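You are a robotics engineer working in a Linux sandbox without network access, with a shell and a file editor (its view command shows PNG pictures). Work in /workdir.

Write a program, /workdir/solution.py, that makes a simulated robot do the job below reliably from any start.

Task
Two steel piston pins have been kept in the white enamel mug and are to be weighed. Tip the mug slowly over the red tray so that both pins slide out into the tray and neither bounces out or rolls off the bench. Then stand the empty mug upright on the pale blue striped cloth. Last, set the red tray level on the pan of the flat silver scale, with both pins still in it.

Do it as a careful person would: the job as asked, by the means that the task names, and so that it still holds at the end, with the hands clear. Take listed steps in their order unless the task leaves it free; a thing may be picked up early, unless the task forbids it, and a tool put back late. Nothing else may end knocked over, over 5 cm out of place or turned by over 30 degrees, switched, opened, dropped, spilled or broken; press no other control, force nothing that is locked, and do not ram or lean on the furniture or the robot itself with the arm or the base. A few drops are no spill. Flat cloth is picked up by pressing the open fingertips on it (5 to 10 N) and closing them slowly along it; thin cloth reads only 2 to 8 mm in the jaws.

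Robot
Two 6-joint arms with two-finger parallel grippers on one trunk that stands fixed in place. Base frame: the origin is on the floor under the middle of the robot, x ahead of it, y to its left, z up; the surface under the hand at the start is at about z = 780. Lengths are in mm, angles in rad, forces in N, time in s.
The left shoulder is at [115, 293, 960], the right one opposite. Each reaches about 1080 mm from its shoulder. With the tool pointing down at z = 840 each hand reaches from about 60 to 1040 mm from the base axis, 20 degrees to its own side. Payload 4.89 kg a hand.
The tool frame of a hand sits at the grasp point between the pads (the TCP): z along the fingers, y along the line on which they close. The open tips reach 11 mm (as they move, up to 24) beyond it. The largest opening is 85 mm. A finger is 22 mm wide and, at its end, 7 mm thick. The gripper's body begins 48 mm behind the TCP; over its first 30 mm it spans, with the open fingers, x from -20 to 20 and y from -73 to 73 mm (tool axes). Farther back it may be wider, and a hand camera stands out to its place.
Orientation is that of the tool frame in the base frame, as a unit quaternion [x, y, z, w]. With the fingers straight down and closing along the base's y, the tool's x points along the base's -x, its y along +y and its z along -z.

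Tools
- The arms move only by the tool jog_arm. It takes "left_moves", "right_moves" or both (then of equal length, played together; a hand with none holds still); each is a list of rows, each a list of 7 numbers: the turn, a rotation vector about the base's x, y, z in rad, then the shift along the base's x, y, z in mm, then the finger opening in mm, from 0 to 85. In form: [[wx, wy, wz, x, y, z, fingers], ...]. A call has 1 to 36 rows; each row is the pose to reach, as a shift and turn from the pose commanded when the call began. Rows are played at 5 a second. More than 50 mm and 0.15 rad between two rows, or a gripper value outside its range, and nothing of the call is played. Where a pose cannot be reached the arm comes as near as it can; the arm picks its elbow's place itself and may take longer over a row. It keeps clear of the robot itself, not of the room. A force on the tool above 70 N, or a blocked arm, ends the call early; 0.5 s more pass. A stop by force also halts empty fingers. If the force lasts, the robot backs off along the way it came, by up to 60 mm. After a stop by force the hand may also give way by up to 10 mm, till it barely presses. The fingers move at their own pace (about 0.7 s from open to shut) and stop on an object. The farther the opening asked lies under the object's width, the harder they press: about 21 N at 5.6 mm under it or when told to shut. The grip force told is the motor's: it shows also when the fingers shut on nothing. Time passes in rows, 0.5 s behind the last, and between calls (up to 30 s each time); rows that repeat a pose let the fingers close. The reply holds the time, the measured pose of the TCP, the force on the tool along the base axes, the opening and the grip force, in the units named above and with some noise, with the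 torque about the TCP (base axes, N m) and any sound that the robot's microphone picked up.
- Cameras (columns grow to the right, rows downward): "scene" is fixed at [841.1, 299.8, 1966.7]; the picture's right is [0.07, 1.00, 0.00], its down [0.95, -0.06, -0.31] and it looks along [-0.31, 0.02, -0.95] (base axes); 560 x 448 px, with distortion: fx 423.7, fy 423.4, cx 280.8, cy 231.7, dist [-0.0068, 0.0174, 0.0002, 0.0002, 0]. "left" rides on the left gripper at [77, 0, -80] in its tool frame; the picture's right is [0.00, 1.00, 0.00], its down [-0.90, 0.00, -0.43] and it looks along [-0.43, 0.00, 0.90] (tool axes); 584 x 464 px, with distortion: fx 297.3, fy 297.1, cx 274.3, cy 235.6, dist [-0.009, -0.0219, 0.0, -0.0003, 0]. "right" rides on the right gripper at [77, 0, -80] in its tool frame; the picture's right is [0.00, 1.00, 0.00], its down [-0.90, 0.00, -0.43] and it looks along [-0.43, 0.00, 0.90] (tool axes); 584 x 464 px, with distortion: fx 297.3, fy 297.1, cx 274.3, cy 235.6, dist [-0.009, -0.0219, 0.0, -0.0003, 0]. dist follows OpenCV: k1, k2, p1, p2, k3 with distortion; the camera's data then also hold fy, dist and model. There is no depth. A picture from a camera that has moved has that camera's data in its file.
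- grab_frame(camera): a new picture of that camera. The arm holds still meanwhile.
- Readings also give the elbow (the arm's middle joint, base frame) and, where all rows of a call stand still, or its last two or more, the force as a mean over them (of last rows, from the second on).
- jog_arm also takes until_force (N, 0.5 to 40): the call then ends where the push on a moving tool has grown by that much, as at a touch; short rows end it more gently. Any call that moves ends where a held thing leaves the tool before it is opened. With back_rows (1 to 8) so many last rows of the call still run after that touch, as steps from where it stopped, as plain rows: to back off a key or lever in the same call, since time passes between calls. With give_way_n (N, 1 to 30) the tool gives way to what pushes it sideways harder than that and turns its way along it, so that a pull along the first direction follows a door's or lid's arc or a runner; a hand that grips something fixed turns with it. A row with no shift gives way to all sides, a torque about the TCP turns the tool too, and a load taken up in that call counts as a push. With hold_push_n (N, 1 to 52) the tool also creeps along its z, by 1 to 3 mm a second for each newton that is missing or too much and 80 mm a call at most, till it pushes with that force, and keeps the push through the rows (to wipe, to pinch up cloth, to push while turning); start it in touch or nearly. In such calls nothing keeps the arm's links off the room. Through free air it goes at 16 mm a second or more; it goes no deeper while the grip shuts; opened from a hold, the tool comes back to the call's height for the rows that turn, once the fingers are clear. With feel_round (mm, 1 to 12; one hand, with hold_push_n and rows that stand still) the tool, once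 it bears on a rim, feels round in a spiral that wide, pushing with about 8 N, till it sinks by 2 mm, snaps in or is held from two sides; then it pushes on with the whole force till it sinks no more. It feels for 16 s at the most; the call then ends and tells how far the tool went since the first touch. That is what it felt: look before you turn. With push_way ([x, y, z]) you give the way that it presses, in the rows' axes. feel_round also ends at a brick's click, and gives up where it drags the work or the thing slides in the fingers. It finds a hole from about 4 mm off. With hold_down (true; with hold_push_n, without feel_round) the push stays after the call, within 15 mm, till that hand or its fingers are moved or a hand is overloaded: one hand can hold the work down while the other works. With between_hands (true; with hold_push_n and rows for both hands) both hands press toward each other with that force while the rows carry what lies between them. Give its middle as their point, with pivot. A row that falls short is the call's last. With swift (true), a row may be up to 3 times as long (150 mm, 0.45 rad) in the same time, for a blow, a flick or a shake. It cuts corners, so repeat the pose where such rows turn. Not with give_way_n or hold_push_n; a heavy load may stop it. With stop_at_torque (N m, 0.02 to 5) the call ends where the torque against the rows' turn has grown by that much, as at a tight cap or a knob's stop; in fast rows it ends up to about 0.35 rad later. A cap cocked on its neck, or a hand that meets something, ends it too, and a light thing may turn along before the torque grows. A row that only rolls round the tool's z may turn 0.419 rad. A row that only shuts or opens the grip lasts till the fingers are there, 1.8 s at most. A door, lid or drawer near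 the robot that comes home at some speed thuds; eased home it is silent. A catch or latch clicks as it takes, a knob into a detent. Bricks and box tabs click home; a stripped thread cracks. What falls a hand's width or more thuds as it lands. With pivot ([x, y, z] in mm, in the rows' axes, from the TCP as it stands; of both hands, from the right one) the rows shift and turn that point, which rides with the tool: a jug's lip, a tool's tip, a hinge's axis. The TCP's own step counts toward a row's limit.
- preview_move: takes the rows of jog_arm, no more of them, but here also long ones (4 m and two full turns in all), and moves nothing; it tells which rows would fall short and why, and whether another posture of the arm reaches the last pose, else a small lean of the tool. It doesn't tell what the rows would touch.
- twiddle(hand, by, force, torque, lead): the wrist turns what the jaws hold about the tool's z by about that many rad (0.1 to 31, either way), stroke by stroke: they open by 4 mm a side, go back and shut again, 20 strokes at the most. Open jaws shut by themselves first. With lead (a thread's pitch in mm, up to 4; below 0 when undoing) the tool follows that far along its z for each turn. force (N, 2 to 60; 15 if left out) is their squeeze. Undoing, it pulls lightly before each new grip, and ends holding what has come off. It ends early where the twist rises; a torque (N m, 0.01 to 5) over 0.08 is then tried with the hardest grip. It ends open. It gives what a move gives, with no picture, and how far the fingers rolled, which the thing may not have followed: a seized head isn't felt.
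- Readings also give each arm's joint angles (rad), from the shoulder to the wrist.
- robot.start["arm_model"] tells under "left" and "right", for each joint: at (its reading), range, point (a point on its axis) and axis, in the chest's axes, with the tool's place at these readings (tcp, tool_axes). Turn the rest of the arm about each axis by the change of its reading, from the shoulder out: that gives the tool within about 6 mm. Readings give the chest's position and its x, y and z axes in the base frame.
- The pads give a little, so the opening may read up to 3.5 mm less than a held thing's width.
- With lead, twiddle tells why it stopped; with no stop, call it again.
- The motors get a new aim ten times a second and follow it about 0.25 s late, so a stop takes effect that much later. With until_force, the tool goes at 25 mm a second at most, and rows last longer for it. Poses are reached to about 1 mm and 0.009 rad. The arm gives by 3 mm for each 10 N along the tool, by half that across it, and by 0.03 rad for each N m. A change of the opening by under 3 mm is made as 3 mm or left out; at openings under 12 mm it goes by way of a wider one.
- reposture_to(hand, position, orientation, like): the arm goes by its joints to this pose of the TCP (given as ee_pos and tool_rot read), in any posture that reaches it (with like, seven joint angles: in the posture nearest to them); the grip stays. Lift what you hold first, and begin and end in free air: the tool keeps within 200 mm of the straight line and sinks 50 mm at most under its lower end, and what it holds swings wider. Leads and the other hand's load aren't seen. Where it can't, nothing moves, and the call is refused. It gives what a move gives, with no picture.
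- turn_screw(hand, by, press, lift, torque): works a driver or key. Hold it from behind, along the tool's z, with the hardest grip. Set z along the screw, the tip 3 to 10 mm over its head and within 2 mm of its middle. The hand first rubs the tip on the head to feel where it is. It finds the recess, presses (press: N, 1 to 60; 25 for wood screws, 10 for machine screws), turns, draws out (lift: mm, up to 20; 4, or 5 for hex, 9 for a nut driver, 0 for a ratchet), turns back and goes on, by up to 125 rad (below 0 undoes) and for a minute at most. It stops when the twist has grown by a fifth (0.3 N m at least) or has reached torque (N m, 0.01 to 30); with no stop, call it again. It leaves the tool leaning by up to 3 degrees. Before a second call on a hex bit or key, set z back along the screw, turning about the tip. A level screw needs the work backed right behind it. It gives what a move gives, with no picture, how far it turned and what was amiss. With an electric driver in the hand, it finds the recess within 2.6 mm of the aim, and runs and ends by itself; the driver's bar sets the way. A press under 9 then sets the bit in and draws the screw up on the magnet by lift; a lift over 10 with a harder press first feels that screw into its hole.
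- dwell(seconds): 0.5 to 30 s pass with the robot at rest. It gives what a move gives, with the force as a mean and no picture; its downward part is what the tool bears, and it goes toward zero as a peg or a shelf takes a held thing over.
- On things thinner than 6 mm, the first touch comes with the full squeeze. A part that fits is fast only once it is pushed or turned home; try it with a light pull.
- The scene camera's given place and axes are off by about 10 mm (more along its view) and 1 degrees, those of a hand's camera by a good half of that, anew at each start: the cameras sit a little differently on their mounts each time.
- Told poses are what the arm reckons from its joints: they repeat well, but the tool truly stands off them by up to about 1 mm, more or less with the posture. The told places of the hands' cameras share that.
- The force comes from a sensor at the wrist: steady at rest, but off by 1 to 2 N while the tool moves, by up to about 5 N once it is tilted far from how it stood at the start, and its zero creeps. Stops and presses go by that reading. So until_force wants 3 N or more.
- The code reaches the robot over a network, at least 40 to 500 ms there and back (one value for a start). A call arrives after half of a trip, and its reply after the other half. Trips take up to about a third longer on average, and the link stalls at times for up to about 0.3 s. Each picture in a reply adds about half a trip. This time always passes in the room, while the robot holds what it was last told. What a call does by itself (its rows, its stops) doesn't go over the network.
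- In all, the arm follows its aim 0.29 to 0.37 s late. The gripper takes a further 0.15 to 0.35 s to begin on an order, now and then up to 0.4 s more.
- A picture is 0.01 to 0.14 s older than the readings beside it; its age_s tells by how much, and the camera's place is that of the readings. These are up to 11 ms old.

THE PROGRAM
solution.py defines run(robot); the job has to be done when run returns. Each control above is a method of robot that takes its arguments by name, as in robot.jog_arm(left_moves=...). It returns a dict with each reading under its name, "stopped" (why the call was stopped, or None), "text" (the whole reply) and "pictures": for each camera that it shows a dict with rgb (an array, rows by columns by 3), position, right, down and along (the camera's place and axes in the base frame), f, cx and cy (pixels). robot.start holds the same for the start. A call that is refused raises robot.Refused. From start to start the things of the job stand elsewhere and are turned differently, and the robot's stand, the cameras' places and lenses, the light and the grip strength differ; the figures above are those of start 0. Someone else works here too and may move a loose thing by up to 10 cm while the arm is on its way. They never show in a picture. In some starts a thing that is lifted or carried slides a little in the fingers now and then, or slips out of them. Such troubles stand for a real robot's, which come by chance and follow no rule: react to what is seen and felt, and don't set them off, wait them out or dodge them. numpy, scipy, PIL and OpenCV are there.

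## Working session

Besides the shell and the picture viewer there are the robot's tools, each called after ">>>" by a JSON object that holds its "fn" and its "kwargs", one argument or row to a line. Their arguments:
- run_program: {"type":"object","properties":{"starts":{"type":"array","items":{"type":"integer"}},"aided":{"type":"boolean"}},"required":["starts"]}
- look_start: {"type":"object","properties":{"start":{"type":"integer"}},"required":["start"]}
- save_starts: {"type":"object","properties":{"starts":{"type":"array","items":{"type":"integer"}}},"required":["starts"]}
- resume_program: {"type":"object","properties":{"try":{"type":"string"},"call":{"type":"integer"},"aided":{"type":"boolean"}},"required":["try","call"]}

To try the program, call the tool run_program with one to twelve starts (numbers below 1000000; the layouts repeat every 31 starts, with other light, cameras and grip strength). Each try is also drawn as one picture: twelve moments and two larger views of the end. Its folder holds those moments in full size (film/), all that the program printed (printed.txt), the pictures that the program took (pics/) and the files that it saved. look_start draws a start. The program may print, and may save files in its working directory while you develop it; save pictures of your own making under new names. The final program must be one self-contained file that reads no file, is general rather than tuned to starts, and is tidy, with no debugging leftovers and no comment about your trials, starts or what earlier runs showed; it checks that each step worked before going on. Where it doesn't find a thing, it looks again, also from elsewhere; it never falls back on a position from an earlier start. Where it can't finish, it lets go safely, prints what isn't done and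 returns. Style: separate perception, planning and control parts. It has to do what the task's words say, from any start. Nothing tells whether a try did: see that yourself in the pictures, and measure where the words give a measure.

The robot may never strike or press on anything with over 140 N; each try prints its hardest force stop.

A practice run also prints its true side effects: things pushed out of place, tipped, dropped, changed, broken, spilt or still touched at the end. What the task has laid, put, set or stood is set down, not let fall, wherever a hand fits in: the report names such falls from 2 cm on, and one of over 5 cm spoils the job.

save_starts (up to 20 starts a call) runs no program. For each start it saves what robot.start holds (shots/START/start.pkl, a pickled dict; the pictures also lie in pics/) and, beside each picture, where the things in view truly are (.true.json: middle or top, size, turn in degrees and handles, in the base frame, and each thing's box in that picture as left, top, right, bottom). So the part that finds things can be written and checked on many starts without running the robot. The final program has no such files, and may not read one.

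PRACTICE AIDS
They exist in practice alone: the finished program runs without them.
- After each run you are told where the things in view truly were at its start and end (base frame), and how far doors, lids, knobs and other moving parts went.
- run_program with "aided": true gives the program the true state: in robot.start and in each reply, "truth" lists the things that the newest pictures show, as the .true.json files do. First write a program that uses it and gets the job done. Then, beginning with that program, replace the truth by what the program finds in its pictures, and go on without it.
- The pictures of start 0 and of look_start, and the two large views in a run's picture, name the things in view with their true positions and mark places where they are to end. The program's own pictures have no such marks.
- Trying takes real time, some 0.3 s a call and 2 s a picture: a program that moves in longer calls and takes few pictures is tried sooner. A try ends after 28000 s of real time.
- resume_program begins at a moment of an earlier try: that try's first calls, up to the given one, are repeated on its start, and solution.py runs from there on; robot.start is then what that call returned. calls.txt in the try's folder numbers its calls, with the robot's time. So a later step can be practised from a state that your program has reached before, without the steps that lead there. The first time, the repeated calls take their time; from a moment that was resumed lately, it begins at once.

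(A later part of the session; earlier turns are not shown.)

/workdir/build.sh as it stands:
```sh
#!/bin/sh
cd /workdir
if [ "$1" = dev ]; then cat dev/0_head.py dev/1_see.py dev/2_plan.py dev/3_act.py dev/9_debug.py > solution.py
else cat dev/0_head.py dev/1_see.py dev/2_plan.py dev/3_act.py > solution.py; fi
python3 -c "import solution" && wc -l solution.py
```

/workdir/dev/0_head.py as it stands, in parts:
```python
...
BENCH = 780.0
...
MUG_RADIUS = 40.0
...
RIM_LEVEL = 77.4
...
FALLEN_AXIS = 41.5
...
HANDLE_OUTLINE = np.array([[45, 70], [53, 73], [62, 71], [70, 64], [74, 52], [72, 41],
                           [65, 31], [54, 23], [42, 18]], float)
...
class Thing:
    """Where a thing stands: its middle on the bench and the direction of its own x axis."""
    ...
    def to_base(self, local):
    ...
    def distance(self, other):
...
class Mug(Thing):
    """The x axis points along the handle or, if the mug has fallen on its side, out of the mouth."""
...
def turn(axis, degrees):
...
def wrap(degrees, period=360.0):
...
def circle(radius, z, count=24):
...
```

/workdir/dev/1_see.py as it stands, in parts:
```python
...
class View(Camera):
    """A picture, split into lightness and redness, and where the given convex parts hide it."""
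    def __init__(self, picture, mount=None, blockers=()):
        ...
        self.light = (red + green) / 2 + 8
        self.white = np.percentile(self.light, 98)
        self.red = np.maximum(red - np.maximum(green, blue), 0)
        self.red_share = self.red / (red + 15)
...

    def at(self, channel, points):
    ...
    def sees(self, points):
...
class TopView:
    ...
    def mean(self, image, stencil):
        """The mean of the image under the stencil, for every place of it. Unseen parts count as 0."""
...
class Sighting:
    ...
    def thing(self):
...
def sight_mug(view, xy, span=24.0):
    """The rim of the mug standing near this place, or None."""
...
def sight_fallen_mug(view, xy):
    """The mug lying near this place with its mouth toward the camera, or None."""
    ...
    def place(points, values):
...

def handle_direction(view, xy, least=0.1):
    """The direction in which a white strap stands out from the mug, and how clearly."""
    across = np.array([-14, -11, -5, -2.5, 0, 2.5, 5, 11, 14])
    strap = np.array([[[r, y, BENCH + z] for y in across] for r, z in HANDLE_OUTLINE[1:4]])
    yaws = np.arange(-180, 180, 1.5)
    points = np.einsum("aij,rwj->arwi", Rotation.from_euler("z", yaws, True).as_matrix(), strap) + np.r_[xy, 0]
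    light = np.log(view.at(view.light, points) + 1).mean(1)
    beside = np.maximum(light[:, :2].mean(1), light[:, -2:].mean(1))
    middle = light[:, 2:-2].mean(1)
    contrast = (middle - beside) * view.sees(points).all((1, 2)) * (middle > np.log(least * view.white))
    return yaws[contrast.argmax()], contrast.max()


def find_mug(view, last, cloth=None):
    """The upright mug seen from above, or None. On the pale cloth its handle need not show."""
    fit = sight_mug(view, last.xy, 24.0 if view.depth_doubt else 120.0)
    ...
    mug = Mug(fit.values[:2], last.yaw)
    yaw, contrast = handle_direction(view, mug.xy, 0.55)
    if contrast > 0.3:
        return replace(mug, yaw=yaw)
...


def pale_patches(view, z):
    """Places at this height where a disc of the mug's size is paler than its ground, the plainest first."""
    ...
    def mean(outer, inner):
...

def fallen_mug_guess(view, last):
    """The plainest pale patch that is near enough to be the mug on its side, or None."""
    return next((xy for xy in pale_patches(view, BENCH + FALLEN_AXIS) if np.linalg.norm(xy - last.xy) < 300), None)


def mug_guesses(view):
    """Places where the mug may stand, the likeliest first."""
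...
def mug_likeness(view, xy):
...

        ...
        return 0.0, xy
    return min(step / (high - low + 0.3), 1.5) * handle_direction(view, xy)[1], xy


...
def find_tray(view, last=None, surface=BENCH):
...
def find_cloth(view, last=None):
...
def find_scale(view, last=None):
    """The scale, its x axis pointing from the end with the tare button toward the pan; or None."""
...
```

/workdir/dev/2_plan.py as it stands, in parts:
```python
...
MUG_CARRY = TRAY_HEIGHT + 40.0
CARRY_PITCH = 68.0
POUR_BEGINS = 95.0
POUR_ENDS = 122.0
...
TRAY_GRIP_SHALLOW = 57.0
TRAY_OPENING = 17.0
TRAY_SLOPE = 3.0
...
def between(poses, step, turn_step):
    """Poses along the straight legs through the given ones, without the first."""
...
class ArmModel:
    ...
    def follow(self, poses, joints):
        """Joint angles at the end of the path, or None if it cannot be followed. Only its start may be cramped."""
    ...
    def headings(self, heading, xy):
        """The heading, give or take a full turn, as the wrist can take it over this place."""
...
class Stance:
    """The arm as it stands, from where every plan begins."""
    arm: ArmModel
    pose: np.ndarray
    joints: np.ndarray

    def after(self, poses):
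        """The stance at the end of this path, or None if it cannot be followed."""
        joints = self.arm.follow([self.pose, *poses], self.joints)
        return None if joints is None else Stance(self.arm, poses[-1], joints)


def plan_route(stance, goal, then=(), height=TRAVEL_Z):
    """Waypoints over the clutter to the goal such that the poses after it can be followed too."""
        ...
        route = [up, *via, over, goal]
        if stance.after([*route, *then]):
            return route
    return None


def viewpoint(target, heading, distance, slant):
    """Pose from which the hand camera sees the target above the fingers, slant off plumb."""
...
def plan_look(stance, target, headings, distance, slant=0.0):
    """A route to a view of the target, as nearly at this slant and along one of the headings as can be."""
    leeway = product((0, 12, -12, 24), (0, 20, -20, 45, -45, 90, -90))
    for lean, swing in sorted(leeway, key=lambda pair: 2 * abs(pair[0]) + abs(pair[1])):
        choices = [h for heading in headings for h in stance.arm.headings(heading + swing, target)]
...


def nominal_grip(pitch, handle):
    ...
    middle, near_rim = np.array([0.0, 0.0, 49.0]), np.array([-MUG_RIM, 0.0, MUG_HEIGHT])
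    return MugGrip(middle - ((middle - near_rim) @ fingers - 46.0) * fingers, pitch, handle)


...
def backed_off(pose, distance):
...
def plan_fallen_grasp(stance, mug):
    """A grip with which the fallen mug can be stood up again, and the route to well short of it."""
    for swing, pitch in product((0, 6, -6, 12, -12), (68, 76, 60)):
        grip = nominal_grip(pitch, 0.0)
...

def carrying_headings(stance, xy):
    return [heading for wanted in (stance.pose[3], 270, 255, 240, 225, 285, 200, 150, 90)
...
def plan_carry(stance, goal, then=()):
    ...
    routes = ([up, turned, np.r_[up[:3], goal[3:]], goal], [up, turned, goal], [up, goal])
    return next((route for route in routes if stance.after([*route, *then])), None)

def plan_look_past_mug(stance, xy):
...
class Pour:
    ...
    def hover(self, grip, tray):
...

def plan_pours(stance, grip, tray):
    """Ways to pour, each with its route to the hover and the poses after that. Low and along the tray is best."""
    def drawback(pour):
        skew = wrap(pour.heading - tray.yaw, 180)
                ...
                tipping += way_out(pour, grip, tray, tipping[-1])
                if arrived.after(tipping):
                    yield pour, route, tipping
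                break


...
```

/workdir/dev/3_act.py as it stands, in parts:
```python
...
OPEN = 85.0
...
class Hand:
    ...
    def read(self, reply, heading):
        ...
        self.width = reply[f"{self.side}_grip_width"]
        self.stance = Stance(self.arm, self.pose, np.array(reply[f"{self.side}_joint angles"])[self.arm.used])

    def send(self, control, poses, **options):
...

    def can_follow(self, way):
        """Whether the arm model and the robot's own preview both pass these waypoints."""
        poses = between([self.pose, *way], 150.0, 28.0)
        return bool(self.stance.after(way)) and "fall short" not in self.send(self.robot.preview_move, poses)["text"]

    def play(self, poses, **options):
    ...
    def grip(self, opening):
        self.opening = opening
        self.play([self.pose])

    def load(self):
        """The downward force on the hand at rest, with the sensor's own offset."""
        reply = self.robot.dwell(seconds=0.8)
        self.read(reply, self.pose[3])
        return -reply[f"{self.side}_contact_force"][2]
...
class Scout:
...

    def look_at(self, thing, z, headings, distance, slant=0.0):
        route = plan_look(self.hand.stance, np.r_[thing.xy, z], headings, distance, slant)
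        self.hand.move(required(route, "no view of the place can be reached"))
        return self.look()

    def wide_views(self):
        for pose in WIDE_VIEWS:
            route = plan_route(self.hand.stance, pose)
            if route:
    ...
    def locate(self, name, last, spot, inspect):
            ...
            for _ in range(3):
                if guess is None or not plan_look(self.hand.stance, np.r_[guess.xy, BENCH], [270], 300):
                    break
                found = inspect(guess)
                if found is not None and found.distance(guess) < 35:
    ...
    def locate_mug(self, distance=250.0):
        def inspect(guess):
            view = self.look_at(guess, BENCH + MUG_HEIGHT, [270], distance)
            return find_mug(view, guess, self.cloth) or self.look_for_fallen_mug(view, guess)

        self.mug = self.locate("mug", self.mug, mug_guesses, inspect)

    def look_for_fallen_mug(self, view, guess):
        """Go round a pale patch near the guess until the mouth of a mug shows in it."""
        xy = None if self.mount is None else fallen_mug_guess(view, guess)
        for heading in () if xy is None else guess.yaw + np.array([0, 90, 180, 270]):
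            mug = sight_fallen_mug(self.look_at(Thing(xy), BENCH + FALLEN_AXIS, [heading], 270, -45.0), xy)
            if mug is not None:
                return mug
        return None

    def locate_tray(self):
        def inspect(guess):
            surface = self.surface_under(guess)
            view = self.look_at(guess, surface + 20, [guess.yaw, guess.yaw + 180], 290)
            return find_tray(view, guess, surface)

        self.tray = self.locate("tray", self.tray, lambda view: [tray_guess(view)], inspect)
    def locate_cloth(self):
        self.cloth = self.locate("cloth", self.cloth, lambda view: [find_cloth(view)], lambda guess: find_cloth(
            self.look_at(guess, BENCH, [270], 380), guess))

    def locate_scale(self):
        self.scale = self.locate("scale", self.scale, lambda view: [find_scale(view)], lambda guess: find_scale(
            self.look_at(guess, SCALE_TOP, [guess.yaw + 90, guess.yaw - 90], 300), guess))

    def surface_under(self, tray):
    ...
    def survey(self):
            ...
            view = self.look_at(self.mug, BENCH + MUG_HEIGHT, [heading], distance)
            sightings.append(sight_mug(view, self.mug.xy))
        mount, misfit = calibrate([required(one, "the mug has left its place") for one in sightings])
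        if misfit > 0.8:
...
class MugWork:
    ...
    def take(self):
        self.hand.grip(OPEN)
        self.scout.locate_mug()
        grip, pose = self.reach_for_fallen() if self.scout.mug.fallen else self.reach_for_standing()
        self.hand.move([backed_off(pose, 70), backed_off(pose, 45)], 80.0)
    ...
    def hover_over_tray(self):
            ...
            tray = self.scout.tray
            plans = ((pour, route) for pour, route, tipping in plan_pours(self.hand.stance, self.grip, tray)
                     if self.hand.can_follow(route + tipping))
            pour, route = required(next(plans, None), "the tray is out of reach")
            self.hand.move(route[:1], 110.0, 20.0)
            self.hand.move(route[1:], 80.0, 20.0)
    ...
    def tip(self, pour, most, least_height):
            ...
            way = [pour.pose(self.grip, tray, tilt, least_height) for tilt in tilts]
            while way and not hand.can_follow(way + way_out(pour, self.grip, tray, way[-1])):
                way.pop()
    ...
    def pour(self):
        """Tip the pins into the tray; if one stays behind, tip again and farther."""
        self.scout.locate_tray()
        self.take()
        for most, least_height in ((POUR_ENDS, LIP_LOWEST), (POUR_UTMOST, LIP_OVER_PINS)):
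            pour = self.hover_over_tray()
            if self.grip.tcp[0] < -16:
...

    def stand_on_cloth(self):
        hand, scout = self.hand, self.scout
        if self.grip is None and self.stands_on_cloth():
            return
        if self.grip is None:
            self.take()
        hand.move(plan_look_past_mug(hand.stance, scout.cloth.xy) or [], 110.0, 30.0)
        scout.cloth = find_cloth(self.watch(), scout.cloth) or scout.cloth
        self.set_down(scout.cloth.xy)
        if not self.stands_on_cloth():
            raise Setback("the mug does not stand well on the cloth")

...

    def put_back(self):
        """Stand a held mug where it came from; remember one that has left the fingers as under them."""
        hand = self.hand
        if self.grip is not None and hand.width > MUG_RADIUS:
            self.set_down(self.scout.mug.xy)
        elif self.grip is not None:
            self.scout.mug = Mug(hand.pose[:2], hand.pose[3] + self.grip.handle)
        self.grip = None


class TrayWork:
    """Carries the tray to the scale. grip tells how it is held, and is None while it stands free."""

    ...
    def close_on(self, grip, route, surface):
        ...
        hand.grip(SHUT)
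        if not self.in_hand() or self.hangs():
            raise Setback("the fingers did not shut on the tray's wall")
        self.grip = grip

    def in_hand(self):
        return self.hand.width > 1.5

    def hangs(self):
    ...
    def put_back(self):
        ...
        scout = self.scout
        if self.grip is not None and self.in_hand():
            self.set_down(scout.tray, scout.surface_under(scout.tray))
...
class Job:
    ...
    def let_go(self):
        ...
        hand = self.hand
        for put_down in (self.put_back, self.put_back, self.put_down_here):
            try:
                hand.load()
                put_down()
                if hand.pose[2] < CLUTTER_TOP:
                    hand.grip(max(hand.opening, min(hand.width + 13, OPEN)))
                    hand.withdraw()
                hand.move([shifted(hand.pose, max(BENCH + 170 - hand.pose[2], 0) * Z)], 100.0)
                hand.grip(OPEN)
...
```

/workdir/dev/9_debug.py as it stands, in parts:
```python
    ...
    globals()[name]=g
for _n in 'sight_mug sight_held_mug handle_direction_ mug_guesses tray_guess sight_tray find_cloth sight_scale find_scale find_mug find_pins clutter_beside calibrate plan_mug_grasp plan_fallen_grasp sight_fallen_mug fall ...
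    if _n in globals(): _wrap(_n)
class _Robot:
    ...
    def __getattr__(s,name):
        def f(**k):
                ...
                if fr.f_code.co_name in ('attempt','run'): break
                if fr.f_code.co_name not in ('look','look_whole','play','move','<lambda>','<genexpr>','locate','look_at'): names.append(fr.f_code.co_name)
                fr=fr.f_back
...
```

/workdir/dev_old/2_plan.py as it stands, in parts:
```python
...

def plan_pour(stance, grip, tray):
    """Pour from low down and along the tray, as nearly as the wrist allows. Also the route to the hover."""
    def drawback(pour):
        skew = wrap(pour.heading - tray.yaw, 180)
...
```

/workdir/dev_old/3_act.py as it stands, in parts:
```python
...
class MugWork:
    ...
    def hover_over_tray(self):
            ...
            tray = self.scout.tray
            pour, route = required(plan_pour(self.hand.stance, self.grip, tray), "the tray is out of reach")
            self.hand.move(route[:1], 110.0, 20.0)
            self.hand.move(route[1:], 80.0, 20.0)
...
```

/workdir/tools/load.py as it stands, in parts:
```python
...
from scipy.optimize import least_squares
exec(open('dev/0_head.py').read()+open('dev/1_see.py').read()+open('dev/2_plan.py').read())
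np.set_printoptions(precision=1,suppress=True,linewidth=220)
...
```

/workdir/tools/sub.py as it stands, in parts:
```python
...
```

View /workdir/view/a.png

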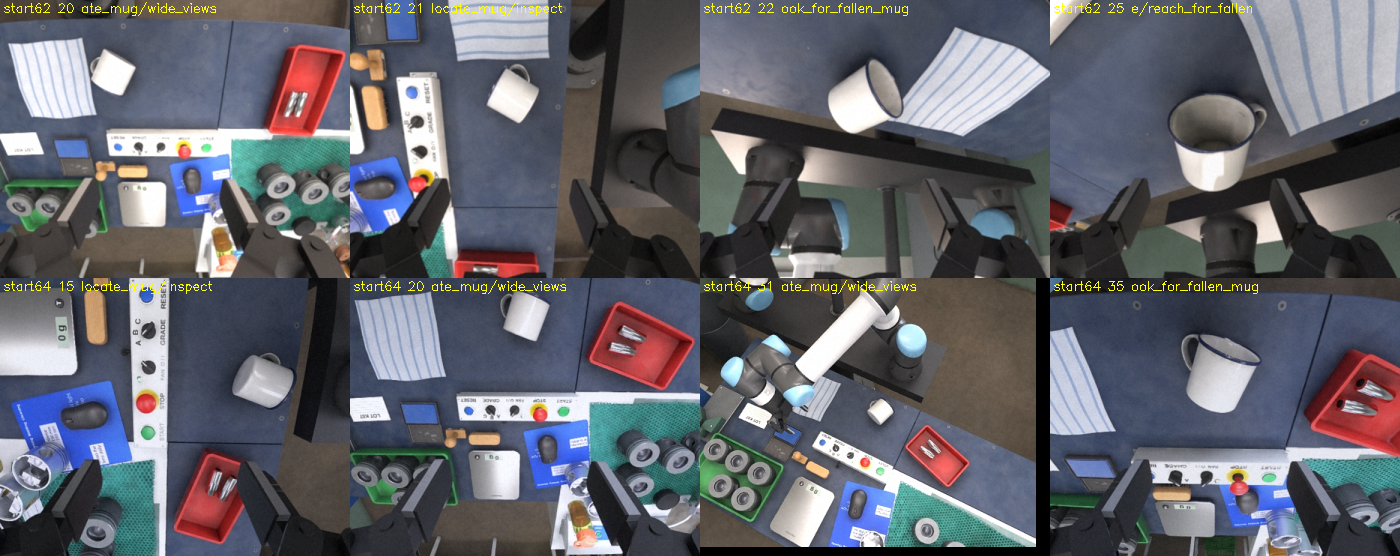

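```bash
cd /workdir && cat > /tmp/e2.py <<'EOF'
exec(open('tools/sub.py').read())
sub('dev/1_see.py',
('''        self.white = np.percentile(self.light, 98)
''',''),
('''def handle_direction(view, xy, least=0.1):
    """The direction in which a white strap stands out from the mug, and how clearly."""''',
'''def handle_direction(view, xy, least=0.0):
    """The direction in which a strap of at least this paleness stands out from the mug, and how clearly."""'''),
('''    light = np.log(view.at(view.light, points) + 1).mean(1)
    beside = np.maximum(light[:, :2].mean(1), light[:, -2:].mean(1))
    middle = light[:, 2:-2].mean(1)
    contrast = (middle - beside) * view.sees(points).all((1, 2)) * (middle > np.log(least * view.white))
''','''    pale = view.at(view.pale, points).mean(1)
    middle, beside = pale[:, 2:-2].mean(1), np.maximum(pale[:, :2].mean(1), pale[:, -2:].mean(1))
    contrast = (middle - beside) * view.sees(points).all((1, 2)) * (middle > least)
'''),
('''def find_mug(view, last, cloth=None):
    """The upright mug seen from above, or None. On the pale cloth its handle need not show."""''',
'''def find_mug(view, last, cloth=None):
    """The upright mug seen from above, or None. On the cloth its handle need not show."""'''),
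('''    yaw, contrast = handle_direction(view, mug.xy, 0.55)
''','''    lining = np.median(view.at(view.pale, mug.to_base(circle(MUG_RADIUS - 1, fit.values[3] + RIM_LEVEL))))
    yaw, contrast = handle_direction(view, mug.xy, lining - 0.3)
'''),
('''def fallen_mug_guess(view, last):
    """The plainest pale patch that is near enough to be the mug on its side, or None."""
    return next((xy for xy in pale_patches(view, BENCH + FALLEN_AXIS) if np.linalg.norm(xy - last.xy) < 300), None)


''','''def fallen_likeness(view, xy):
    """How well an evenly white patch stands out from most of the ground round it."""
    def ring(radius):
        return circle(radius, BENCH + FALLEN_AXIS, 36) + np.r_[xy, 0]

    low, high = np.percentile(view.at(view.pale, np.vstack([ring(radius) for radius in (8, 16, 24, 30)])), (3, 80))
    return low - np.percentile(view.at(view.pale, ring(62)), 70) - (high - low)


def fallen_mug_guesses(view, last):
    """Places near the last one where the mug may lie on its side, the nearest first."""
    mugs = [Mug(xy, 0.0, True) for xy in pale_patches(view, BENCH + FALLEN_AXIS) if fallen_likeness(view, xy) > 0.15]
    return sorted((mug for mug in mugs if mug.distance(last) < 350), key=last.distance)[:2]


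'''))
EOF
python3 /tmp/e2.py
cat > tools/t_handle.py <<'EOF'
exec(open('tools/load.py').read())
out=[]; res=[]
for e in list(logs('runs/01[478]*'))+list(logs('runs/021*')):
    if e['cam']!='left' or 'locate_mug' not in e['tag'] or 'wide' in e['tag']: continue
    v=View(e['pic'],e['mount'],blockers(e))
    p=e['pose']; cam=v.position; sight=turn(Z,p[3])@np.r_[np.sin(np.radians(p[4]-11.5)),0,-np.cos(np.radians(p[4]-11.5))]
    t=cam+sight*(cam[2]-860)/-sight[2]
    f=sight_mug(v,t[:2],24. if v.depth_doubt else 120.)
    if f is None: continue
    xy=f.values[:2]
    lining = np.median(v.at(v.pale, Thing(xy).to_base(circle(MUG_RADIUS - 1, f.values[3] + RIM_LEVEL))))
    a=handle_direction(v,xy,lining-0.3)
    strap=v.at(v.pale,Thing(xy,a[0]).to_base([[r,0,BENCH+h] for r,h in HANDLE_OUTLINE[1:4]])).mean()
    if xy[0]>550: print('false',xy,a,strap-lining); continue
    if 'enamel mug' not in [t['name'] for t in e['truth']]: continue
    m=true_mug(e)
    out.append([abs(m.xy[1]-e['known']['cotton rag']['centre'][1])<130,abs(wrap(a[0]-m.yaw)),a[1],strap-lining])
    if out[-1][1]>5: print(e['run'],e['n'],out[-1])
o=np.array(out,float); np.set_printoptions(precision=2)
for k in (0,1):
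    s=o[o[:,0]==k][:,1:]; print(k,len(s)); print(np.percentile(s,(0,10,50,90,100),axis=0))
bad=0;n=0
for e in list(shots())+list(logs('runs/01[47]*')):
    if not(e['tag']=='start' or 'wide' in e['tag']): continue
    if 'enamel mug' not in e['known'] or e['known']['enamel mug'].get('tilt',0)>5: continue
    v=View(e['pic'],None,blockers(e)); g=mug_guesses(v); m=true_mug(e)
    rank=[k for k,x in enumerate(g) if x.distance(m)<35]
    res.append((e['cam'],e['tag']=='start',rank[0] if rank else -1,len(g)))
import collections; print(sorted(collections.Counter(res).items()))
for e in list(logs('runs/021*'))+list(logs('runs/018_start41')):
    if 'wide' in e['tag'] and e['mount'] is not None:
        v=View(e['pic'],e['mount'] if e['cam']=='left' else None,blockers(e))
        print(e['run'],e['cam'],e['known'].get('enamel mug',{}).get('centre'),[(xy.round().astype(int).tolist(),round(float(fallen_likeness(v,xy)),2)) for xy in pale_patches(v,BENCH+41) if fallen_likeness(v,xy)>-0.3])
EOF
python3 tools/t_handle.py
```

```text
1 5 [np.False_, np.float64(90.0), np.float32(-0.0), np.float32(-1.6846049)]
2 5 [np.False_, np.float64(90.0), np.float32(-0.0), np.float32(-1.728323)]
2 52 [np.True_, np.float64(102.0), np.float32(0.46405125), np.float32(-0.2710662)]
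2 5 [np.False_, np.float64(90.0), np.float32(-0.0), np.float32(-1.7206042)]
33 54 [np.True_, np.float64(100.5), np.float32(0.5198631), np.float32(-0.25527763)]
35 52 [np.True_, np.float64(109.5), np.float32(0.56019974), np.float32(-0.20558596)]
36 54 [np.True_, np.float64(104.5), np.float32(0.52180004), np.float32(-0.1836257)]
false [686.7 935.9] (np.float64(-180.0), np.float32(-0.0)) -2.1105967
false [659.  813.7] (np.float64(-180.0), np.float32(-0.0)) -2.4384499
false [659.3 813.2] (np.float64(-180.0), np.float32(-0.0)) -2.3363607
false [686.7 936. ] (np.float64(-180.0), np.float32(0.0)) -0.55157804
false [686.5 934.2] (np.float64(-180.0), np.float32(-0.0)) -2.5666044
0 81
[[ 0.    0.   -1.73]
 [ 0.    1.46 -0.06]
 [ 0.    1.63  0.05]
 [ 1.5   1.77  0.17]
 [90.    1.85  0.29]]
1 34
[[  0.     0.38  -0.27]
 [  0.     0.46  -0.14]
 [  1.     0.59   0.02]
 [ 70.8    1.22   0.09]
 [109.5    1.45   0.16]]
[(('left', False, -1, 0), 1), (('left', False, -1, 2), 2), (('left', False, -1, 3), 2), (('left', False, 0, 1), 1), (('left', False, 0, 2), 2), (('left', False, 0, 3), 19), (('left', True, -1, 1), 1), (('left', True, -1, 2), 1), (('left', True, 0, 1), 2), (('left', True, 0, 2), 7), (('left', True, 0, 3), 8), (('left', True, 2, 3), 1), (('scene', False, -1, 0), 1), (('scene', False, -1, 2), 1), (('scene', False, -1, 3), 1), (('scene', True, -1, 1), 1), (('scene', True, -1, 3), 4), (('scene', True, 0, 2), 1), (('scene', True, 0, 3), 13), (('scene', True, 1, 3), 1)]
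62 left [380.0, 265.0, 815.0] [([386, 274], 1.59), ([581, 4], 1.6), ([572, 568], -0.24), ([752, 373], -0.03), ([887, 373], -0.13), ([968, 211], -0.23), ([971, 478], -0.1)]
63 left [359.0, 427.0, 820.0] [([593, 1], 1.29), ([587, 46], 1.45), ([377, 430], 0.64), ([758, 424], -0.03), ([890, 424], -0.2), ([974, 520], -0.09), ([977, 268], -0.12)]
64 left [309.0, 405.0, 815.0] [([314, 418], 1.69), ([536, -2], 1.45), ([614, 118], 0.59), ([707, 370], 0.04), ([839, 373], -0.11), ([926, 475], -0.15), ([926, 217], -0.18)]
64 scene [309.0, 405.0, 815.0] [([647, 769], 0.14), ([563, -71], -0.13), ([299, 412], 1.52), ([557, -20], 0.34), ([545, 577], -0.02), ([632, 106], 0.13), ([866, 283], -0.24), ([722, 373], -0.04), ([548, -173], -0.03), ([194, 88], -0.18), ([251, 13], -0.02), ([863, 373], -0.1), ([269, 73], -0.2), ([188, 589], -0.19), ([971, 157], -0.12), ([296, 793], -0.3), ([317, -200], -0.27), ([974, 46], -0.21), ([188, 796], -0.1), ([839, -56], -0.28), ([350, -44], -0.28)]
41 left None [([539, 4], 1.42), ([488, 679], 0.39), ([614, 166], 0.21), ([710, 418], -0.02), ([842, 418], -0.17), ([929, 505], -0.05), ([926, 262], -0.17)]
41 scene None [([659, 829], -0.04), ([560, -38], 1.09), ([866, 844], 0.25), ([464, 652], 0.65), ([638, 139], 0.27), ([875, 319], -0.02), ([875, 415], -0.04), ([191, 757], -0.14), ([296, 352], -0.17), ([602, -194], -0.22), ([542, -137], -0.11), ([140, 367], -0.14), ([194, 571], -0.28), ([194, 988], -0.3), ([191, 1096], 0.11), ([194, 682], -0.26), ([416, 880], -0.24)]
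41 left None [([539, 4], 1.15), ([488, 679], 0.39), ([614, 166], 0.31), ([710, 418], -0.02), ([842, 418], -0.18), ([929, 505], -0.05), ([926, 262], -0.15)]
41 scene None [([659, 829], -0.14), ([785, 856], -0.25), ([560, -41], 0.57), ([557, 13], 1.3), ([464, 652], 0.66), ([866, 844], 0.26), ([635, 142], -0.09), ([140, 826], -0.13), ([875, 319], -0.02), ([875, 415], -0.04), ([314, 1081], 0.35), ([191, 757], -0.13), ([602, -194], -0.27), ([542, -137], -0.09), ([194, 571], -0.22), ([191, 1099], 0.18), ([194, 682], -0.21), ([863, -8], -0.16)]
41 scene None [([560, -41], 0.54), ([557, 16], 1.31), ([635, 142], -0.07), ([875, 319], -0.02), ([875, 415], -0.02), ([191, 760], -0.14), ([602, -194], -0.21), ([542, -137], -0.09), ([194, 574], -0.25), ([401, 688], -0.2), ([380, 646], -0.27), ([191, 991], -0.13), ([185, 382], -0.03), ([191, 1093], 0.06)]
41 scene None [([560, -41], 0.56), ([557, 13], 1.31), ([635, 139], 0.02), ([875, 319], -0.02), ([875, 415], -0.02), ([191, 760], -0.15), ([602, -194], -0.24), ([542, -137], -0.1), ([194, 574], -0.25), ([401, 688], -0.19), ([191, 991], -0.12), ([191, 1096], 0.14), ([185, 382], -0.03), ([194, 670], -0.25), ([416, 880], -0.28)]
41 scene None [([560, -41], 0.58), ([557, 13], 1.26), ([635, 139], -0.02), ([875, 319], -0.02), ([875, 415], -0.02), ([191, 760], -0.16), ([602, -194], -0.24), ([542, -137], -0.08), ([194, 574], -0.28), ([401, 688], -0.21), ([194, 988], -0.29), ([191, 1093], 0.04), ([185, 382], -0.05), ([194, 688], -0.2), ([416, 880], -0.3), ([395, 505], -0.21), ([866, -8], -0.13)]
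41 scene None [([560, -41], 0.57), ([557, 13], 1.31), ([635, 142], -0.09), ([875, 319], -0.02), ([875, 415], -0.03), ([191, 760], -0.12), ([602, -194], -0.26), ([542, -137], -0.06), ([194, 574], -0.23), ([401, 688], -0.19), ([191, 991], -0.13), ([191, 1096], 0.16), ([185, 382], -0.06), ([194, 664], -0.27), ([413, 880], -0.23)]
41 scene None [([560, -41], 0.55), ([557, 13], 1.29), ([635, 142], -0.13), ([875, 319], -0.01), ([875, 415], -0.03), ([191, 760], -0.13), ([602, -194], -0.23), ([542, -137], -0.11), ([194, 574], -0.28), ([401, 688], -0.2), ([191, 1099], 0.23), ([194, 991], -0.27), ([185, 382], -0.08), ([194, 688], -0.19), ([416, 880], -0.26)]
41 scene None [([560, -41], 0.58), ([557, 13], 1.26), ([635, 142], -0.08), ([875, 415], -0.03), ([875, 319], -0.02), ([191, 757], -0.09), ([602, -194], -0.26), ([542, -137], -0.08), ([194, 574], -0.21), ([401, 688], -0.18), ([194, 988], -0.28), ([191, 1093], 0.07), ([185, 382], -0.05), ([194, 682], -0.24), ([416, 880], -0.29), ([395, 505], -0.25)]
41 scene None [([560, -41], 0.54), ([557, 16], 1.31), ([635, 142], -0.06), ([875, 319], -0.02), ([875, 415], -0.02), ([191, 760], -0.18), ([602, -194], -0.28), ([542, -137], -0.08), ([194, 574], -0.24), ([401, 685], -0.17), ([191, 1099], 0.22), ([188, 385], -0.07), ([416, 880], -0.28)]
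41 scene None [([560, -41], 0.57), ([557, 13], 1.3), ([635, 139], -0.04), ([875, 319], -0.03), ([875, 415], -0.03), ([191, 760], -0.12), ([602, -194], -0.24), ([542, -137], -0.07), ([194, 574], -0.25), ([401, 688], -0.23), ([191, 991], -0.11), ([191, 1099], 0.17), ([185, 382], -0.04), ([194, 691], -0.25), ([416, 880], -0.25)]
41 scene None [([560, -41], 0.57), ([557, 16], 1.31), ([635, 142], -0.07), ([875, 415], -0.03), ([875, 319], -0.02), ([191, 760], -0.11), ([542, -137], -0.09), ([602, -194], -0.23), ([194, 574], -0.21), ([401, 688], -0.18), ([194, 988], -0.21), ([191, 1099], 0.22), ([185, 382], -0.06), ([194, 664], -0.21), ([407, 883], -0.24)]
41 scene None [([560, -41], 0.56), ([557, 13], 1.31), ([635, 142], -0.02), ([875, 319], -0.02), ([875, 415], -0.02), ([191, 760], -0.13), ([602, -194], -0.25), ([542, -137], -0.11), ([194, 574], -0.26), ([401, 688], -0.23), ([191, 1093], 0.05), ([185, 382], -0.04), ([194, 670], -0.24), ([410, 883], -0.3)]
41 scene None [([560, -41], 0.54), ([557, 16], 1.29), ([635, 142], -0.01), ([875, 415], -0.03), ([875, 319], -0.02), ([191, 760], -0.11), ([602, -194], -0.2), ([542, -137], -0.09), ([194, 574], -0.24), ([401, 688], -0.23), ([194, 991], -0.23), ([191, 1099], 0.18), ([185, 382], -0.06), ([194, 688], -0.19), ([416, 880], -0.26)]
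41 scene None [([560, -41], 0.54), ([557, 13], 1.31), ([635, 142], -0.08), ([875, 415], -0.03), ([875, 319], -0.02), ([191, 760], -0.12), ([602, -194], -0.27), ([542, -137], -0.08), ([194, 574], -0.19), ([401, 688], -0.18), ([194, 988], -0.23), ([191, 1096], 0.16), ([191, 385], -0.05), ([194, 682], -0.21), ([416, 880], -0.25), ([395, 505], -0.22)]
41 scene None [([560, -41], 0.52), ([557, 16], 1.31), ([635, 142], -0.1), ([875, 319], -0.02), ([875, 415], -0.03), ([191, 760], -0.13), ([602, -194], -0.27), ([542, -137], -0.08), ([194, 571], -0.24), ([401, 688], -0.17), ([185, 382], -0.05), ([191, 1093], 0.11), ([194, 688], -0.24), ([416, 880], -0.28)]
41 scene None [([560, -41], 0.57), ([557, 13], 1.3), ([635, 142], -0.12), ([875, 319], -0.02), ([875, 415], -0.03), ([191, 760], -0.14), ([602, -194], -0.23), ([542, -137], -0.05), ([194, 574], -0.26), ([401, 688], -0.18), ([194, 988], -0.24), ([191, 1093], 0.01), ([596, -137], -0.06), ([185, 382], -0.04), ([194, 685], -0.22), ([416, 880], -0.29), ([395, 502], -0.26)]
41 scene None [([560, -41], 0.54), ([557, 13], 1.33), ([635, 142], -0.09), ([875, 319], -0.02), ([875, 415], -0.03), ([191, 760], -0.12), ([602, -194], -0.25), ([542, -137], -0.05), ([194, 574], -0.21), ([401, 688], -0.17), ([194, 991], -0.22), ([191, 1096], 0.14), ([185, 382], -0.05), ([194, 661], -0.24), ([416, 880], -0.26), ([863, -8], -0.19)]
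41 scene None [([560, -41], 0.58), ([557, 13], 1.29), ([635, 142], -0.09), ([875, 319], -0.02), ([875, 415], -0.02), ([191, 760], -0.13), ([602, -194], -0.24), ([542, -137], -0.06), ([194, 574], -0.28), ([401, 688], -0.21), ([191, 991], -0.15), ([191, 1099], 0.22), ([185, 382], -0.05), ([194, 661], -0.22), ([416, 880], -0.29), ([395, 502], -0.28), ([863, -8], -0.16)]
```

```bash
cd /workdir && cat > /tmp/e3.py <<'EOF'
exec(open('tools/sub.py').read())
sub('dev/1_see.py',
('''def handle_direction(view, xy, least=0.0):
    """The direction in which a strap of at least this paleness stands out from the mug, and how clearly."""''',
'''def handle_direction(view, xy, white=0.0):
    """The direction in which a pale strap stands out from the mug, and how clearly. Less than white counts against it."""'''),
('''(middle - beside) * view.sees(points).all((1, 2)) * (middle > least)''','''(middle - beside - 2 * np.maximum(white - middle, 0)) * view.sees(points).all((1, 2))'''),
('lining - 0.3)','lining - 0.1)'))
EOF
python3 /tmp/e3.py; sed -i 's/lining-0.3/lining-0.1/; s/print(e\[.run.\],e\[.n.\],out\[-1\])/print(e["run"],e["n"],out[-1],xy,m,e["pose"])/' tools/t_handle.py; sed -i '/^bad=0/,$d' tools/t_handle.py; python3 tools/t_handle.py
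```

```text
36 54 [np.True_, np.float64(104.5), np.float32(0.32817268), np.float32(-0.1836257)] [363.8 135.2] Thing(xy=array([362.5, 137.3]), yaw=-88.0) [ 364.2  203.7 1096.2  270.2   11.4   -0.2]
false [686.7 935.9] (np.float64(106.5), np.float32(-0.50558376)) -0.39343214
false [659.  813.7] (np.float64(-133.5), np.float32(-3.1790893)) -1.8129787
false [659.3 813.2] (np.float64(-109.5), np.float32(-3.1051311)) -1.6144826
false [686.7 936. ] (np.float64(-180.0), np.float32(-0.0)) -0.55157804
false [686.5 934.2] (np.float64(114.0), np.float32(-0.63736343)) -0.47888517
0 81
[[ 0.    0.33 -0.39]
 [ 0.    1.43 -0.06]
 [ 0.    1.63  0.05]
 [ 1.    1.75  0.17]
 [ 3.    1.85  0.29]]
1 34
[[  0.     0.33  -0.18]
 [  0.     0.44  -0.05]
 [  0.75   0.59   0.02]
 [  1.5    1.22   0.09]
 [104.5    1.45   0.16]]
```

```bash
cd /workdir && cat > /tmp/e4.py <<'EOF'
exec(open('tools/sub.py').read())
sub('dev/1_see.py',
('''def handle_direction(view, xy, white=0.0):
    """The direction in which a pale strap stands out from the mug, and how clearly. Less than white counts against it."""''',
'''def handle_direction(view, foot, white=0.0):
    """The direction in which a white strap stands out from the mug, and how clearly."""'''),
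('[[r, y, BENCH + z] for y in across]','[[r, y, z] for y in across]'),
('.as_matrix(), strap) + np.r_[xy, 0]','.as_matrix(), strap) + foot'),
('''    lining = np.median(view.at(view.pale, mug.to_base(circle(MUG_RADIUS - 1, fit.values[3] + RIM_LEVEL))))
    yaw, contrast = handle_direction(view, mug.xy, lining - 0.1)
''','''    foot = np.r_[mug.xy, fit.values[3]]
    lining = np.median(view.at(view.pale, foot + circle(MUG_RADIUS - 1, RIM_LEVEL)))
    yaw, contrast = handle_direction(view, foot, lining - 0.1)
'''),
('* handle_direction(view, xy)[1], xy','* handle_direction(view, np.r_[xy, BENCH])[1], xy'),
('fallen_likeness(view, xy) > 0.15]','fallen_likeness(view, xy) > 0.25]'))

sub('dev/2_plan.py',
('''    """The arm as it stands, from where every plan begins."""
    arm: ArmModel
    pose: np.ndarray
    joints: np.ndarray

    def after(self, poses):
        """The stance at the end of this path, or None if it cannot be followed."""
        joints = self.arm.follow([self.pose, *poses], self.joints)
        return None if joints is None else Stance(self.arm, poses[-1], joints)
''','''    """The arm as it stands, from where every plan begins. preview is the robot's own check of a path."""
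    arm: ArmModel
    pose: np.ndarray
    joints: np.ndarray
    preview: Callable = None

    def after(self, poses):
        """The stance at the end of this path, or None if by the arm model it cannot be followed."""
        joints = self.arm.follow([self.pose, *poses], self.joints)
        return None if joints is None else Stance(self.arm, poses[-1], joints)

    def can_follow(self, poses):
        return self.after(poses) is not None and self.preview(between([self.pose, *poses], 150.0, 28.0))
'''),
('''        if stance.after([*route, *then]):
            return route
    return None


def viewpoint''','''        if stance.can_follow([*route, *then]):
            return route
    return None


def viewpoint'''),
('''if stance.after([*route, *then])), None)''','''if stance.can_follow([*route, *then])), None)'''),
('''    leeway = product((0, 12, -12, 24), (0, 20, -20, 45, -45, 90, -90))
''','''    leeway = product((0, 12, -12, 24), (0, 20, -20, 45, -45) + (() if slant else (90, -90)))
'''),
('''    return MugGrip(middle - ((middle - near_rim) @ fingers - 46.0) * fingers, pitch, handle)''',
 '''    return MugGrip(middle - max((middle - near_rim) @ fingers - 46.0, 0.0) * fingers, pitch, handle)'''),
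('product((0, 6, -6, 12, -12), (68, 76, 60)):','product((0, 6, -6, 12, -12), (68, 76, 60, 88, 100)):'),
('''def carrying_headings(stance, xy):''','''def pinch_pose(xy, side, heading):
    """Tool pose that pinches the wall of the standing mug from above, on this side of it."""
    return np.r_[xy + (MUG_RADIUS - 0.5) * direction(side), BENCH + MUG_HEIGHT - 5, heading, 0.0, 0.0]


def plan_pinch(stance, mug, xy):
    """A side of the mug, away from its handle, by which it can be taken to a place; and the route to above it."""
    for side, flip in product(mug.yaw + np.array([180, 135, -135, 90, -90]), (90, -90)):
        for heading in stance.arm.headings(side + flip, mug.xy):
            pinch, goal = pinch_pose(mug.xy, side, heading), pinch_pose(xy, side, heading)
            carry = [pinch, shifted(pinch, PINCH_CARRY * Z), shifted(goal, PINCH_CARRY * Z), goal]
            route = plan_route(stance, shifted(pinch, 70 * Z), carry, BENCH + 170)
            if route:
                return side, route
    return None


def carrying_headings(stance, xy):'''),
('''CARRY_PITCH = 68.0
''','''PINCH_CARRY = TRAY_HEIGHT + 15.0
CARRY_PITCH = 68.0
'''),
('TRAY_OPENING = 17.0','WALL_OPENING = 17.0'),
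('''def plan_pours(stance, grip, tray):
    """Ways to pour, each with its route to the hover and the poses after that. Low and along the tray is best."""
''','''def plan_pour(stance, grip, tray):
    """Pour from low down and along the tray, as nearly as the arm allows. Also the route to the hover."""
'''),
('''                if arrived.after(tipping):
                    yield pour, route, tipping
                break
''','''                if arrived.after(tipping) and stance.can_follow(route + tipping):
                    return pour, route
                break
    return None
'''))

s=open('dev/3_act.py').read().replace('TRAY_OPENING','WALL_OPENING'); open('dev/3_act.py','w').write(s)
sub('dev/3_act.py',
('''        self.stance = Stance(self.arm, self.pose, np.array(reply[f"{self.side}_joint angles"])[self.arm.used])
''','''        joints = np.array(reply[f"{self.side}_joint angles"])[self.arm.used]
        self.stance = Stance(self.arm, self.pose, joints, self.preview)
'''),
('''    def can_follow(self, way):
        """Whether the arm model and the robot's own preview both pass these waypoints."""
        poses = between([self.pose, *way], 150.0, 28.0)
        return bool(self.stance.after(way)) and "fall short" not in self.send(self.robot.preview_move, poses)["text"]
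''','''    def preview(self, poses):
        return "fall short" not in self.send(self.robot.preview_move, poses)["text"]
'''),
('''        self.play([self.pose])

''','''        self.play([self.pose])

    def holds(self):
        return self.opening == SHUT and self.width > 1.5

'''),
('''    def look_at(self, thing, z, headings, distance, slant=0.0):
        route = plan_look(self.hand.stance, np.r_[thing.xy, z], headings, distance, slant)
        self.hand.move(required(route, "no view of the place can be reached"))
        return self.look()
''','''    def look_at(self, thing, z, headings, distance, slant=0.0):
        """A view of the thing, or None if the arm cannot take the camera there."""
        route = plan_look(self.hand.stance, np.r_[thing.xy, z], headings, distance, slant)
        if route is None:
            return None
        self.hand.move(route)
        return self.look()
'''),
('''                if guess is None or not plan_look(self.hand.stance, np.r_[guess.xy, BENCH], [270], 300):
                    break
''','''                if guess is None:
                    break
'''),
('''            view = self.look_at(guess, BENCH + MUG_HEIGHT, [270], distance)
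            return find_mug(view, guess, self.cloth) or self.look_for_fallen_mug(view, guess)

        self.mug = self.locate("mug", self.mug, mug_guesses, inspect)

    def look_for_fallen_mug(self, view, guess):
        """Go round a pale patch near the guess until the mouth of a mug shows in it."""
        xy = None if self.mount is None else fallen_mug_guess(view, guess)
        for heading in () if xy is None else guess.yaw + np.array([0, 90, 180, 270]):
            mug = sight_fallen_mug(self.look_at(Thing(xy), BENCH + FALLEN_AXIS, [heading], 270, -45.0), xy)
            if mug is not None:
                return mug
        return None
''','''            view = self.look_at(guess, BENCH + MUG_HEIGHT, [270], distance)
            standing = view and find_mug(view, guess, self.cloth)
            return standing or (self.look_round(guess) if guess.fallen else None)

        def spot(view):
            return (fallen_mug_guesses(view, self.mug) if self.mount is not None else []) + mug_guesses(view)

        self.mug = self.locate("mug", self.mug, spot, inspect)

    def look_round(self, guess):
        """Go round a place until the mouth of the fallen mug shows there."""
        for heading in guess.yaw + np.array([0, 90, 180, 270]):
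            view = self.look_at(guess, BENCH + FALLEN_AXIS, [heading], 270, -45.0)
            mug = view and sight_fallen_mug(view, guess.xy)
            if mug is not None:
                return mug
        return None
'''),
('''            return find_tray(view, guess, surface)
''','''            return view and find_tray(view, guess, surface)
'''),
('''        self.cloth = self.locate("cloth", self.cloth, lambda view: [find_cloth(view)], lambda guess: find_cloth(
            self.look_at(guess, BENCH, [270], 380), guess))
''','''        def inspect(guess):
            view = self.look_at(guess, BENCH, [270], 380)
            return view and find_cloth(view, guess)

        self.cloth = self.locate("cloth", self.cloth, lambda view: [find_cloth(view)], inspect)
'''),
('''        self.scale = self.locate("scale", self.scale, lambda view: [find_scale(view)], lambda guess: find_scale(
            self.look_at(guess, SCALE_TOP, [guess.yaw + 90, guess.yaw - 90], 300), guess))
''','''        def inspect(guess):
            view = self.look_at(guess, SCALE_TOP, [guess.yaw + 90, guess.yaw - 90], 300)
            return view and find_scale(view, guess)

        self.scale = self.locate("scale", self.scale, lambda view: [find_scale(view)], inspect)
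'''),
('''            sightings.append(sight_mug(view, self.mug.xy))
''','''            sightings.append(sight_mug(required(view, "the mug is out of reach"), self.mug.xy))
'''),
('''        self.hand.grip(OPEN)
        self.scout.locate_mug()
        grip, pose =''','''        self.hand.grip(OPEN)
        grip, pose ='''),
('''            plans = ((pour, route) for pour, route, tipping in plan_pours(self.hand.stance, self.grip, tray)
                     if self.hand.can_follow(route + tipping))
            pour, route = required(next(plans, None), "the tray is out of reach")
''','''            pour, route = required(plan_pour(self.hand.stance, self.grip, tray), "the tray is out of reach")
'''),
('not hand.can_follow(way + way_out','not hand.stance.can_follow(way + way_out'),
('''        self.scout.locate_tray()
        self.take()
''','''        self.scout.locate_tray()
        self.scout.locate_mug()
        self.take()
'''),
('''    def stand_on_cloth(self):
        hand, scout = self.hand, self.scout
        if self.grip is None and self.stands_on_cloth():
            return
        if self.grip is None:
            self.take()
        hand.move(plan_look_past_mug(hand.stance, scout.cloth.xy) or [], 110.0, 30.0)
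        scout.cloth = find_cloth(self.watch(), scout.cloth) or scout.cloth
        self.set_down(scout.cloth.xy)
        if not self.stands_on_cloth():
''','''    def shift_by_rim(self, xy):
        """Pinch the wall of the empty mug from above, which needs no room beside it, and stand it at this place."""
        hand, mug = self.hand, self.scout.mug
        side, route = required(plan_pinch(hand.stance, mug, xy), "the mug is out of reach")
        hand.move(route)
        fit = required(sight_mug(self.scout.look(), mug.xy), "the mug has left its place")
        pinch, goal = (pinch_pose(place, side, route[-1][3]) for place in (fit.values[:2], xy))
        hand.grip(WALL_OPENING)
        hand.move([shifted(pinch, 40 * Z)], 60.0)
        if hand.feel_to(pinch, 6.0):
            raise Setback("the fingers met something on their way down the mug's wall")
        hand.grip(SHUT)
        if not hand.holds():
            raise Setback("the fingers did not shut on the mug's wall")
        hand.move([shifted(pinch, PINCH_CARRY * Z)], 40.0)
        hand.move([shifted(goal, PINCH_CARRY * Z), shifted(goal, 35 * Z)], 80.0)
        self.scout.mug = replace(mug, xy=xy)
        hand.lower_until_borne(shifted(goal, -6 * Z), 4.0)
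        hand.grip(WALL_OPENING)
        hand.move([shifted(hand.pose, 65 * Z)], 60.0)
        hand.grip(OPEN)

    def stand_on_cloth(self):
        hand, scout = self.hand, self.scout
        if self.grip is None and self.stands_on_cloth():
            return
        if self.grip is None and scout.mug.fallen:
            self.take()
        if self.grip is None:
            self.shift_by_rim(scout.cloth.xy)
        else:
            hand.move(plan_look_past_mug(hand.stance, scout.cloth.xy) or [], 110.0, 30.0)
            scout.cloth = find_cloth(self.watch(), scout.cloth) or scout.cloth
            self.set_down(scout.cloth.xy)
        if not self.stands_on_cloth():
'''),
('''        if self.grip is not None and hand.width > MUG_RADIUS:''','''        if self.grip is not None and hand.holds():'''),
('''        if not self.in_hand() or self.hangs():
            raise Setback("the fingers did not shut on the tray's wall")
        self.grip = grip

    def in_hand(self):
        return self.hand.width > 1.5
''','''        if not hand.holds() or self.hangs():
            raise Setback("the fingers did not shut on the tray's wall")
        self.grip = grip
'''),
('''        if not self.in_hand() or self.hangs():
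            raise Setback("the tray has slid''','''        if not self.hand.holds() or self.hangs():
            raise Setback("the tray has slid'''),
('self.grip is not None and self.in_hand():','self.grip is not None and self.hand.holds():'),
('''    def put_back(self):
        self.mug.put_back()
        self.tray.put_back()

    def put_down_here(self):
        hand = self.hand
        if self.mug.grip is not None or self.tray.grip is not None:
            hand.lower_until_borne(np.r_[hand.pose[:2], BENCH + 25, hand.pose[3:]], 4.0)
            hand.grip(min(hand.width + 13, OPEN))
        self.mug.grip = self.tray.grip = None

''',''),
('''        for put_down in (self.put_back, self.put_back, self.put_down_here):
            try:
                hand.load()
                put_down()
                if hand.pose[2] < CLUTTER_TOP:
                    hand.grip(max(hand.opening, min(hand.width + 13, OPEN)))
                    hand.withdraw()
''','''        for holders in ([self.mug, self.tray], [self.mug, self.tray], []):
            try:
                hand.load()
                for holder in holders:
                    holder.put_back()
                self.mug.grip = self.tray.grip = None
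                if hand.holds():
                    hand.lower_until_borne(np.r_[hand.pose[:2], BENCH + 25, hand.pose[3:]], 4.0)
                if hand.holds() or hand.pose[2] < CLUTTER_TOP:
                    hand.grip(max(hand.opening, min(hand.width + 13, OPEN)))
                    hand.withdraw()
'''))
sub('dev/9_debug.py',(" plan_fallen_grasp sight_fallen_mug fallen_mug_guess "," plan_pour plan_pinch plan_fallen_grasp sight_fallen_mug fallen_mug_guesses "),
("'locate','look_at')","'locate','look_at','send','inspect','can_follow','preview')"))
EOF
python3 /tmp/e4.py && ./build.sh dev && cat > dev/drop_probe.py <<'EOF'

def _lay_mug(job):
    hand, mug = job.hand, job.mug
    seed = int(abs(job.robot_start['left_ee_pos'][0])*10)+int(job.robot_start['pictures']['left']['f']*100)
    rng = np.random.default_rng(seed)
    upright = rng.random() < 0.3
    for _ in range(300):
        xy = np.array([rng.uniform(330,430), rng.uniform(job.scout.cloth.xy[1], job.scout.tray.xy[1]-170)])
        heading = rng.uniform(0,360)
        for h in hand.arm.headings(heading, xy):
            R = turn(Z,h)@turn(Y,30 if upright else 95)@turn(Z,0 if upright else rng.choice([-35,35]))
            goal = pose_of(np.r_[xy,BENCH+(115 if upright else 72)]+R@(mug.grip.tcp-40*Z), R@tool_axes([0,0,0,0,mug.grip.pitch,0]), h)
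            route = plan_route(hand.stance, goal, [backed_off(goal,70)], height=BENCH+190)
            if route:
                hand.move(route); hand.grip(OPEN); hand.load(); hand.move([backed_off(hand.pose, 70)],60); hand.load()
                print('laid at', xy.round(), round(h), 'upright' if upright else 'side')
                job.scout.mug = Mug(xy + rng.uniform(-80,80,2), rng.uniform(0,360)); mug.grip=None
                return
def run(robot):
    try:
        _S['job']=job=Job(_Robot(robot)); job.robot_start=robot.start
        job.attempt(job.prepare); job.attempt(job.mug.pour)
        _lay_mug(job)
        print(job.attempt(job.mug.stand_on_cloth))
    finally:
        _pk.dump(_LOG,open('log.pkl','wb')); open('trace.txt','w').write('\n'.join(_TR)+'\n')
EOF
cat dev/drop_probe.py >> solution.py; grep -n "def hangs" -B3 -A8 dev/3_act.py
```

```text
1696 solution.py
430-            raise Setback("the fingers did not shut on the tray's wall")
431-        self.grip = grip
432-
433:    def hangs(self):
434-        """A tray that has slid down to its rim swings there and prises the fingers apart."""
435-        return self.hand.width > 6.5
436-
437-    def check_hold(self):
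438-        if not self.hand.holds() or self.hangs():
439-            raise Setback("the tray has slid in the fingers")
440-
441-    def roll_pins_aside(self, grip, route, surface, slope):
```

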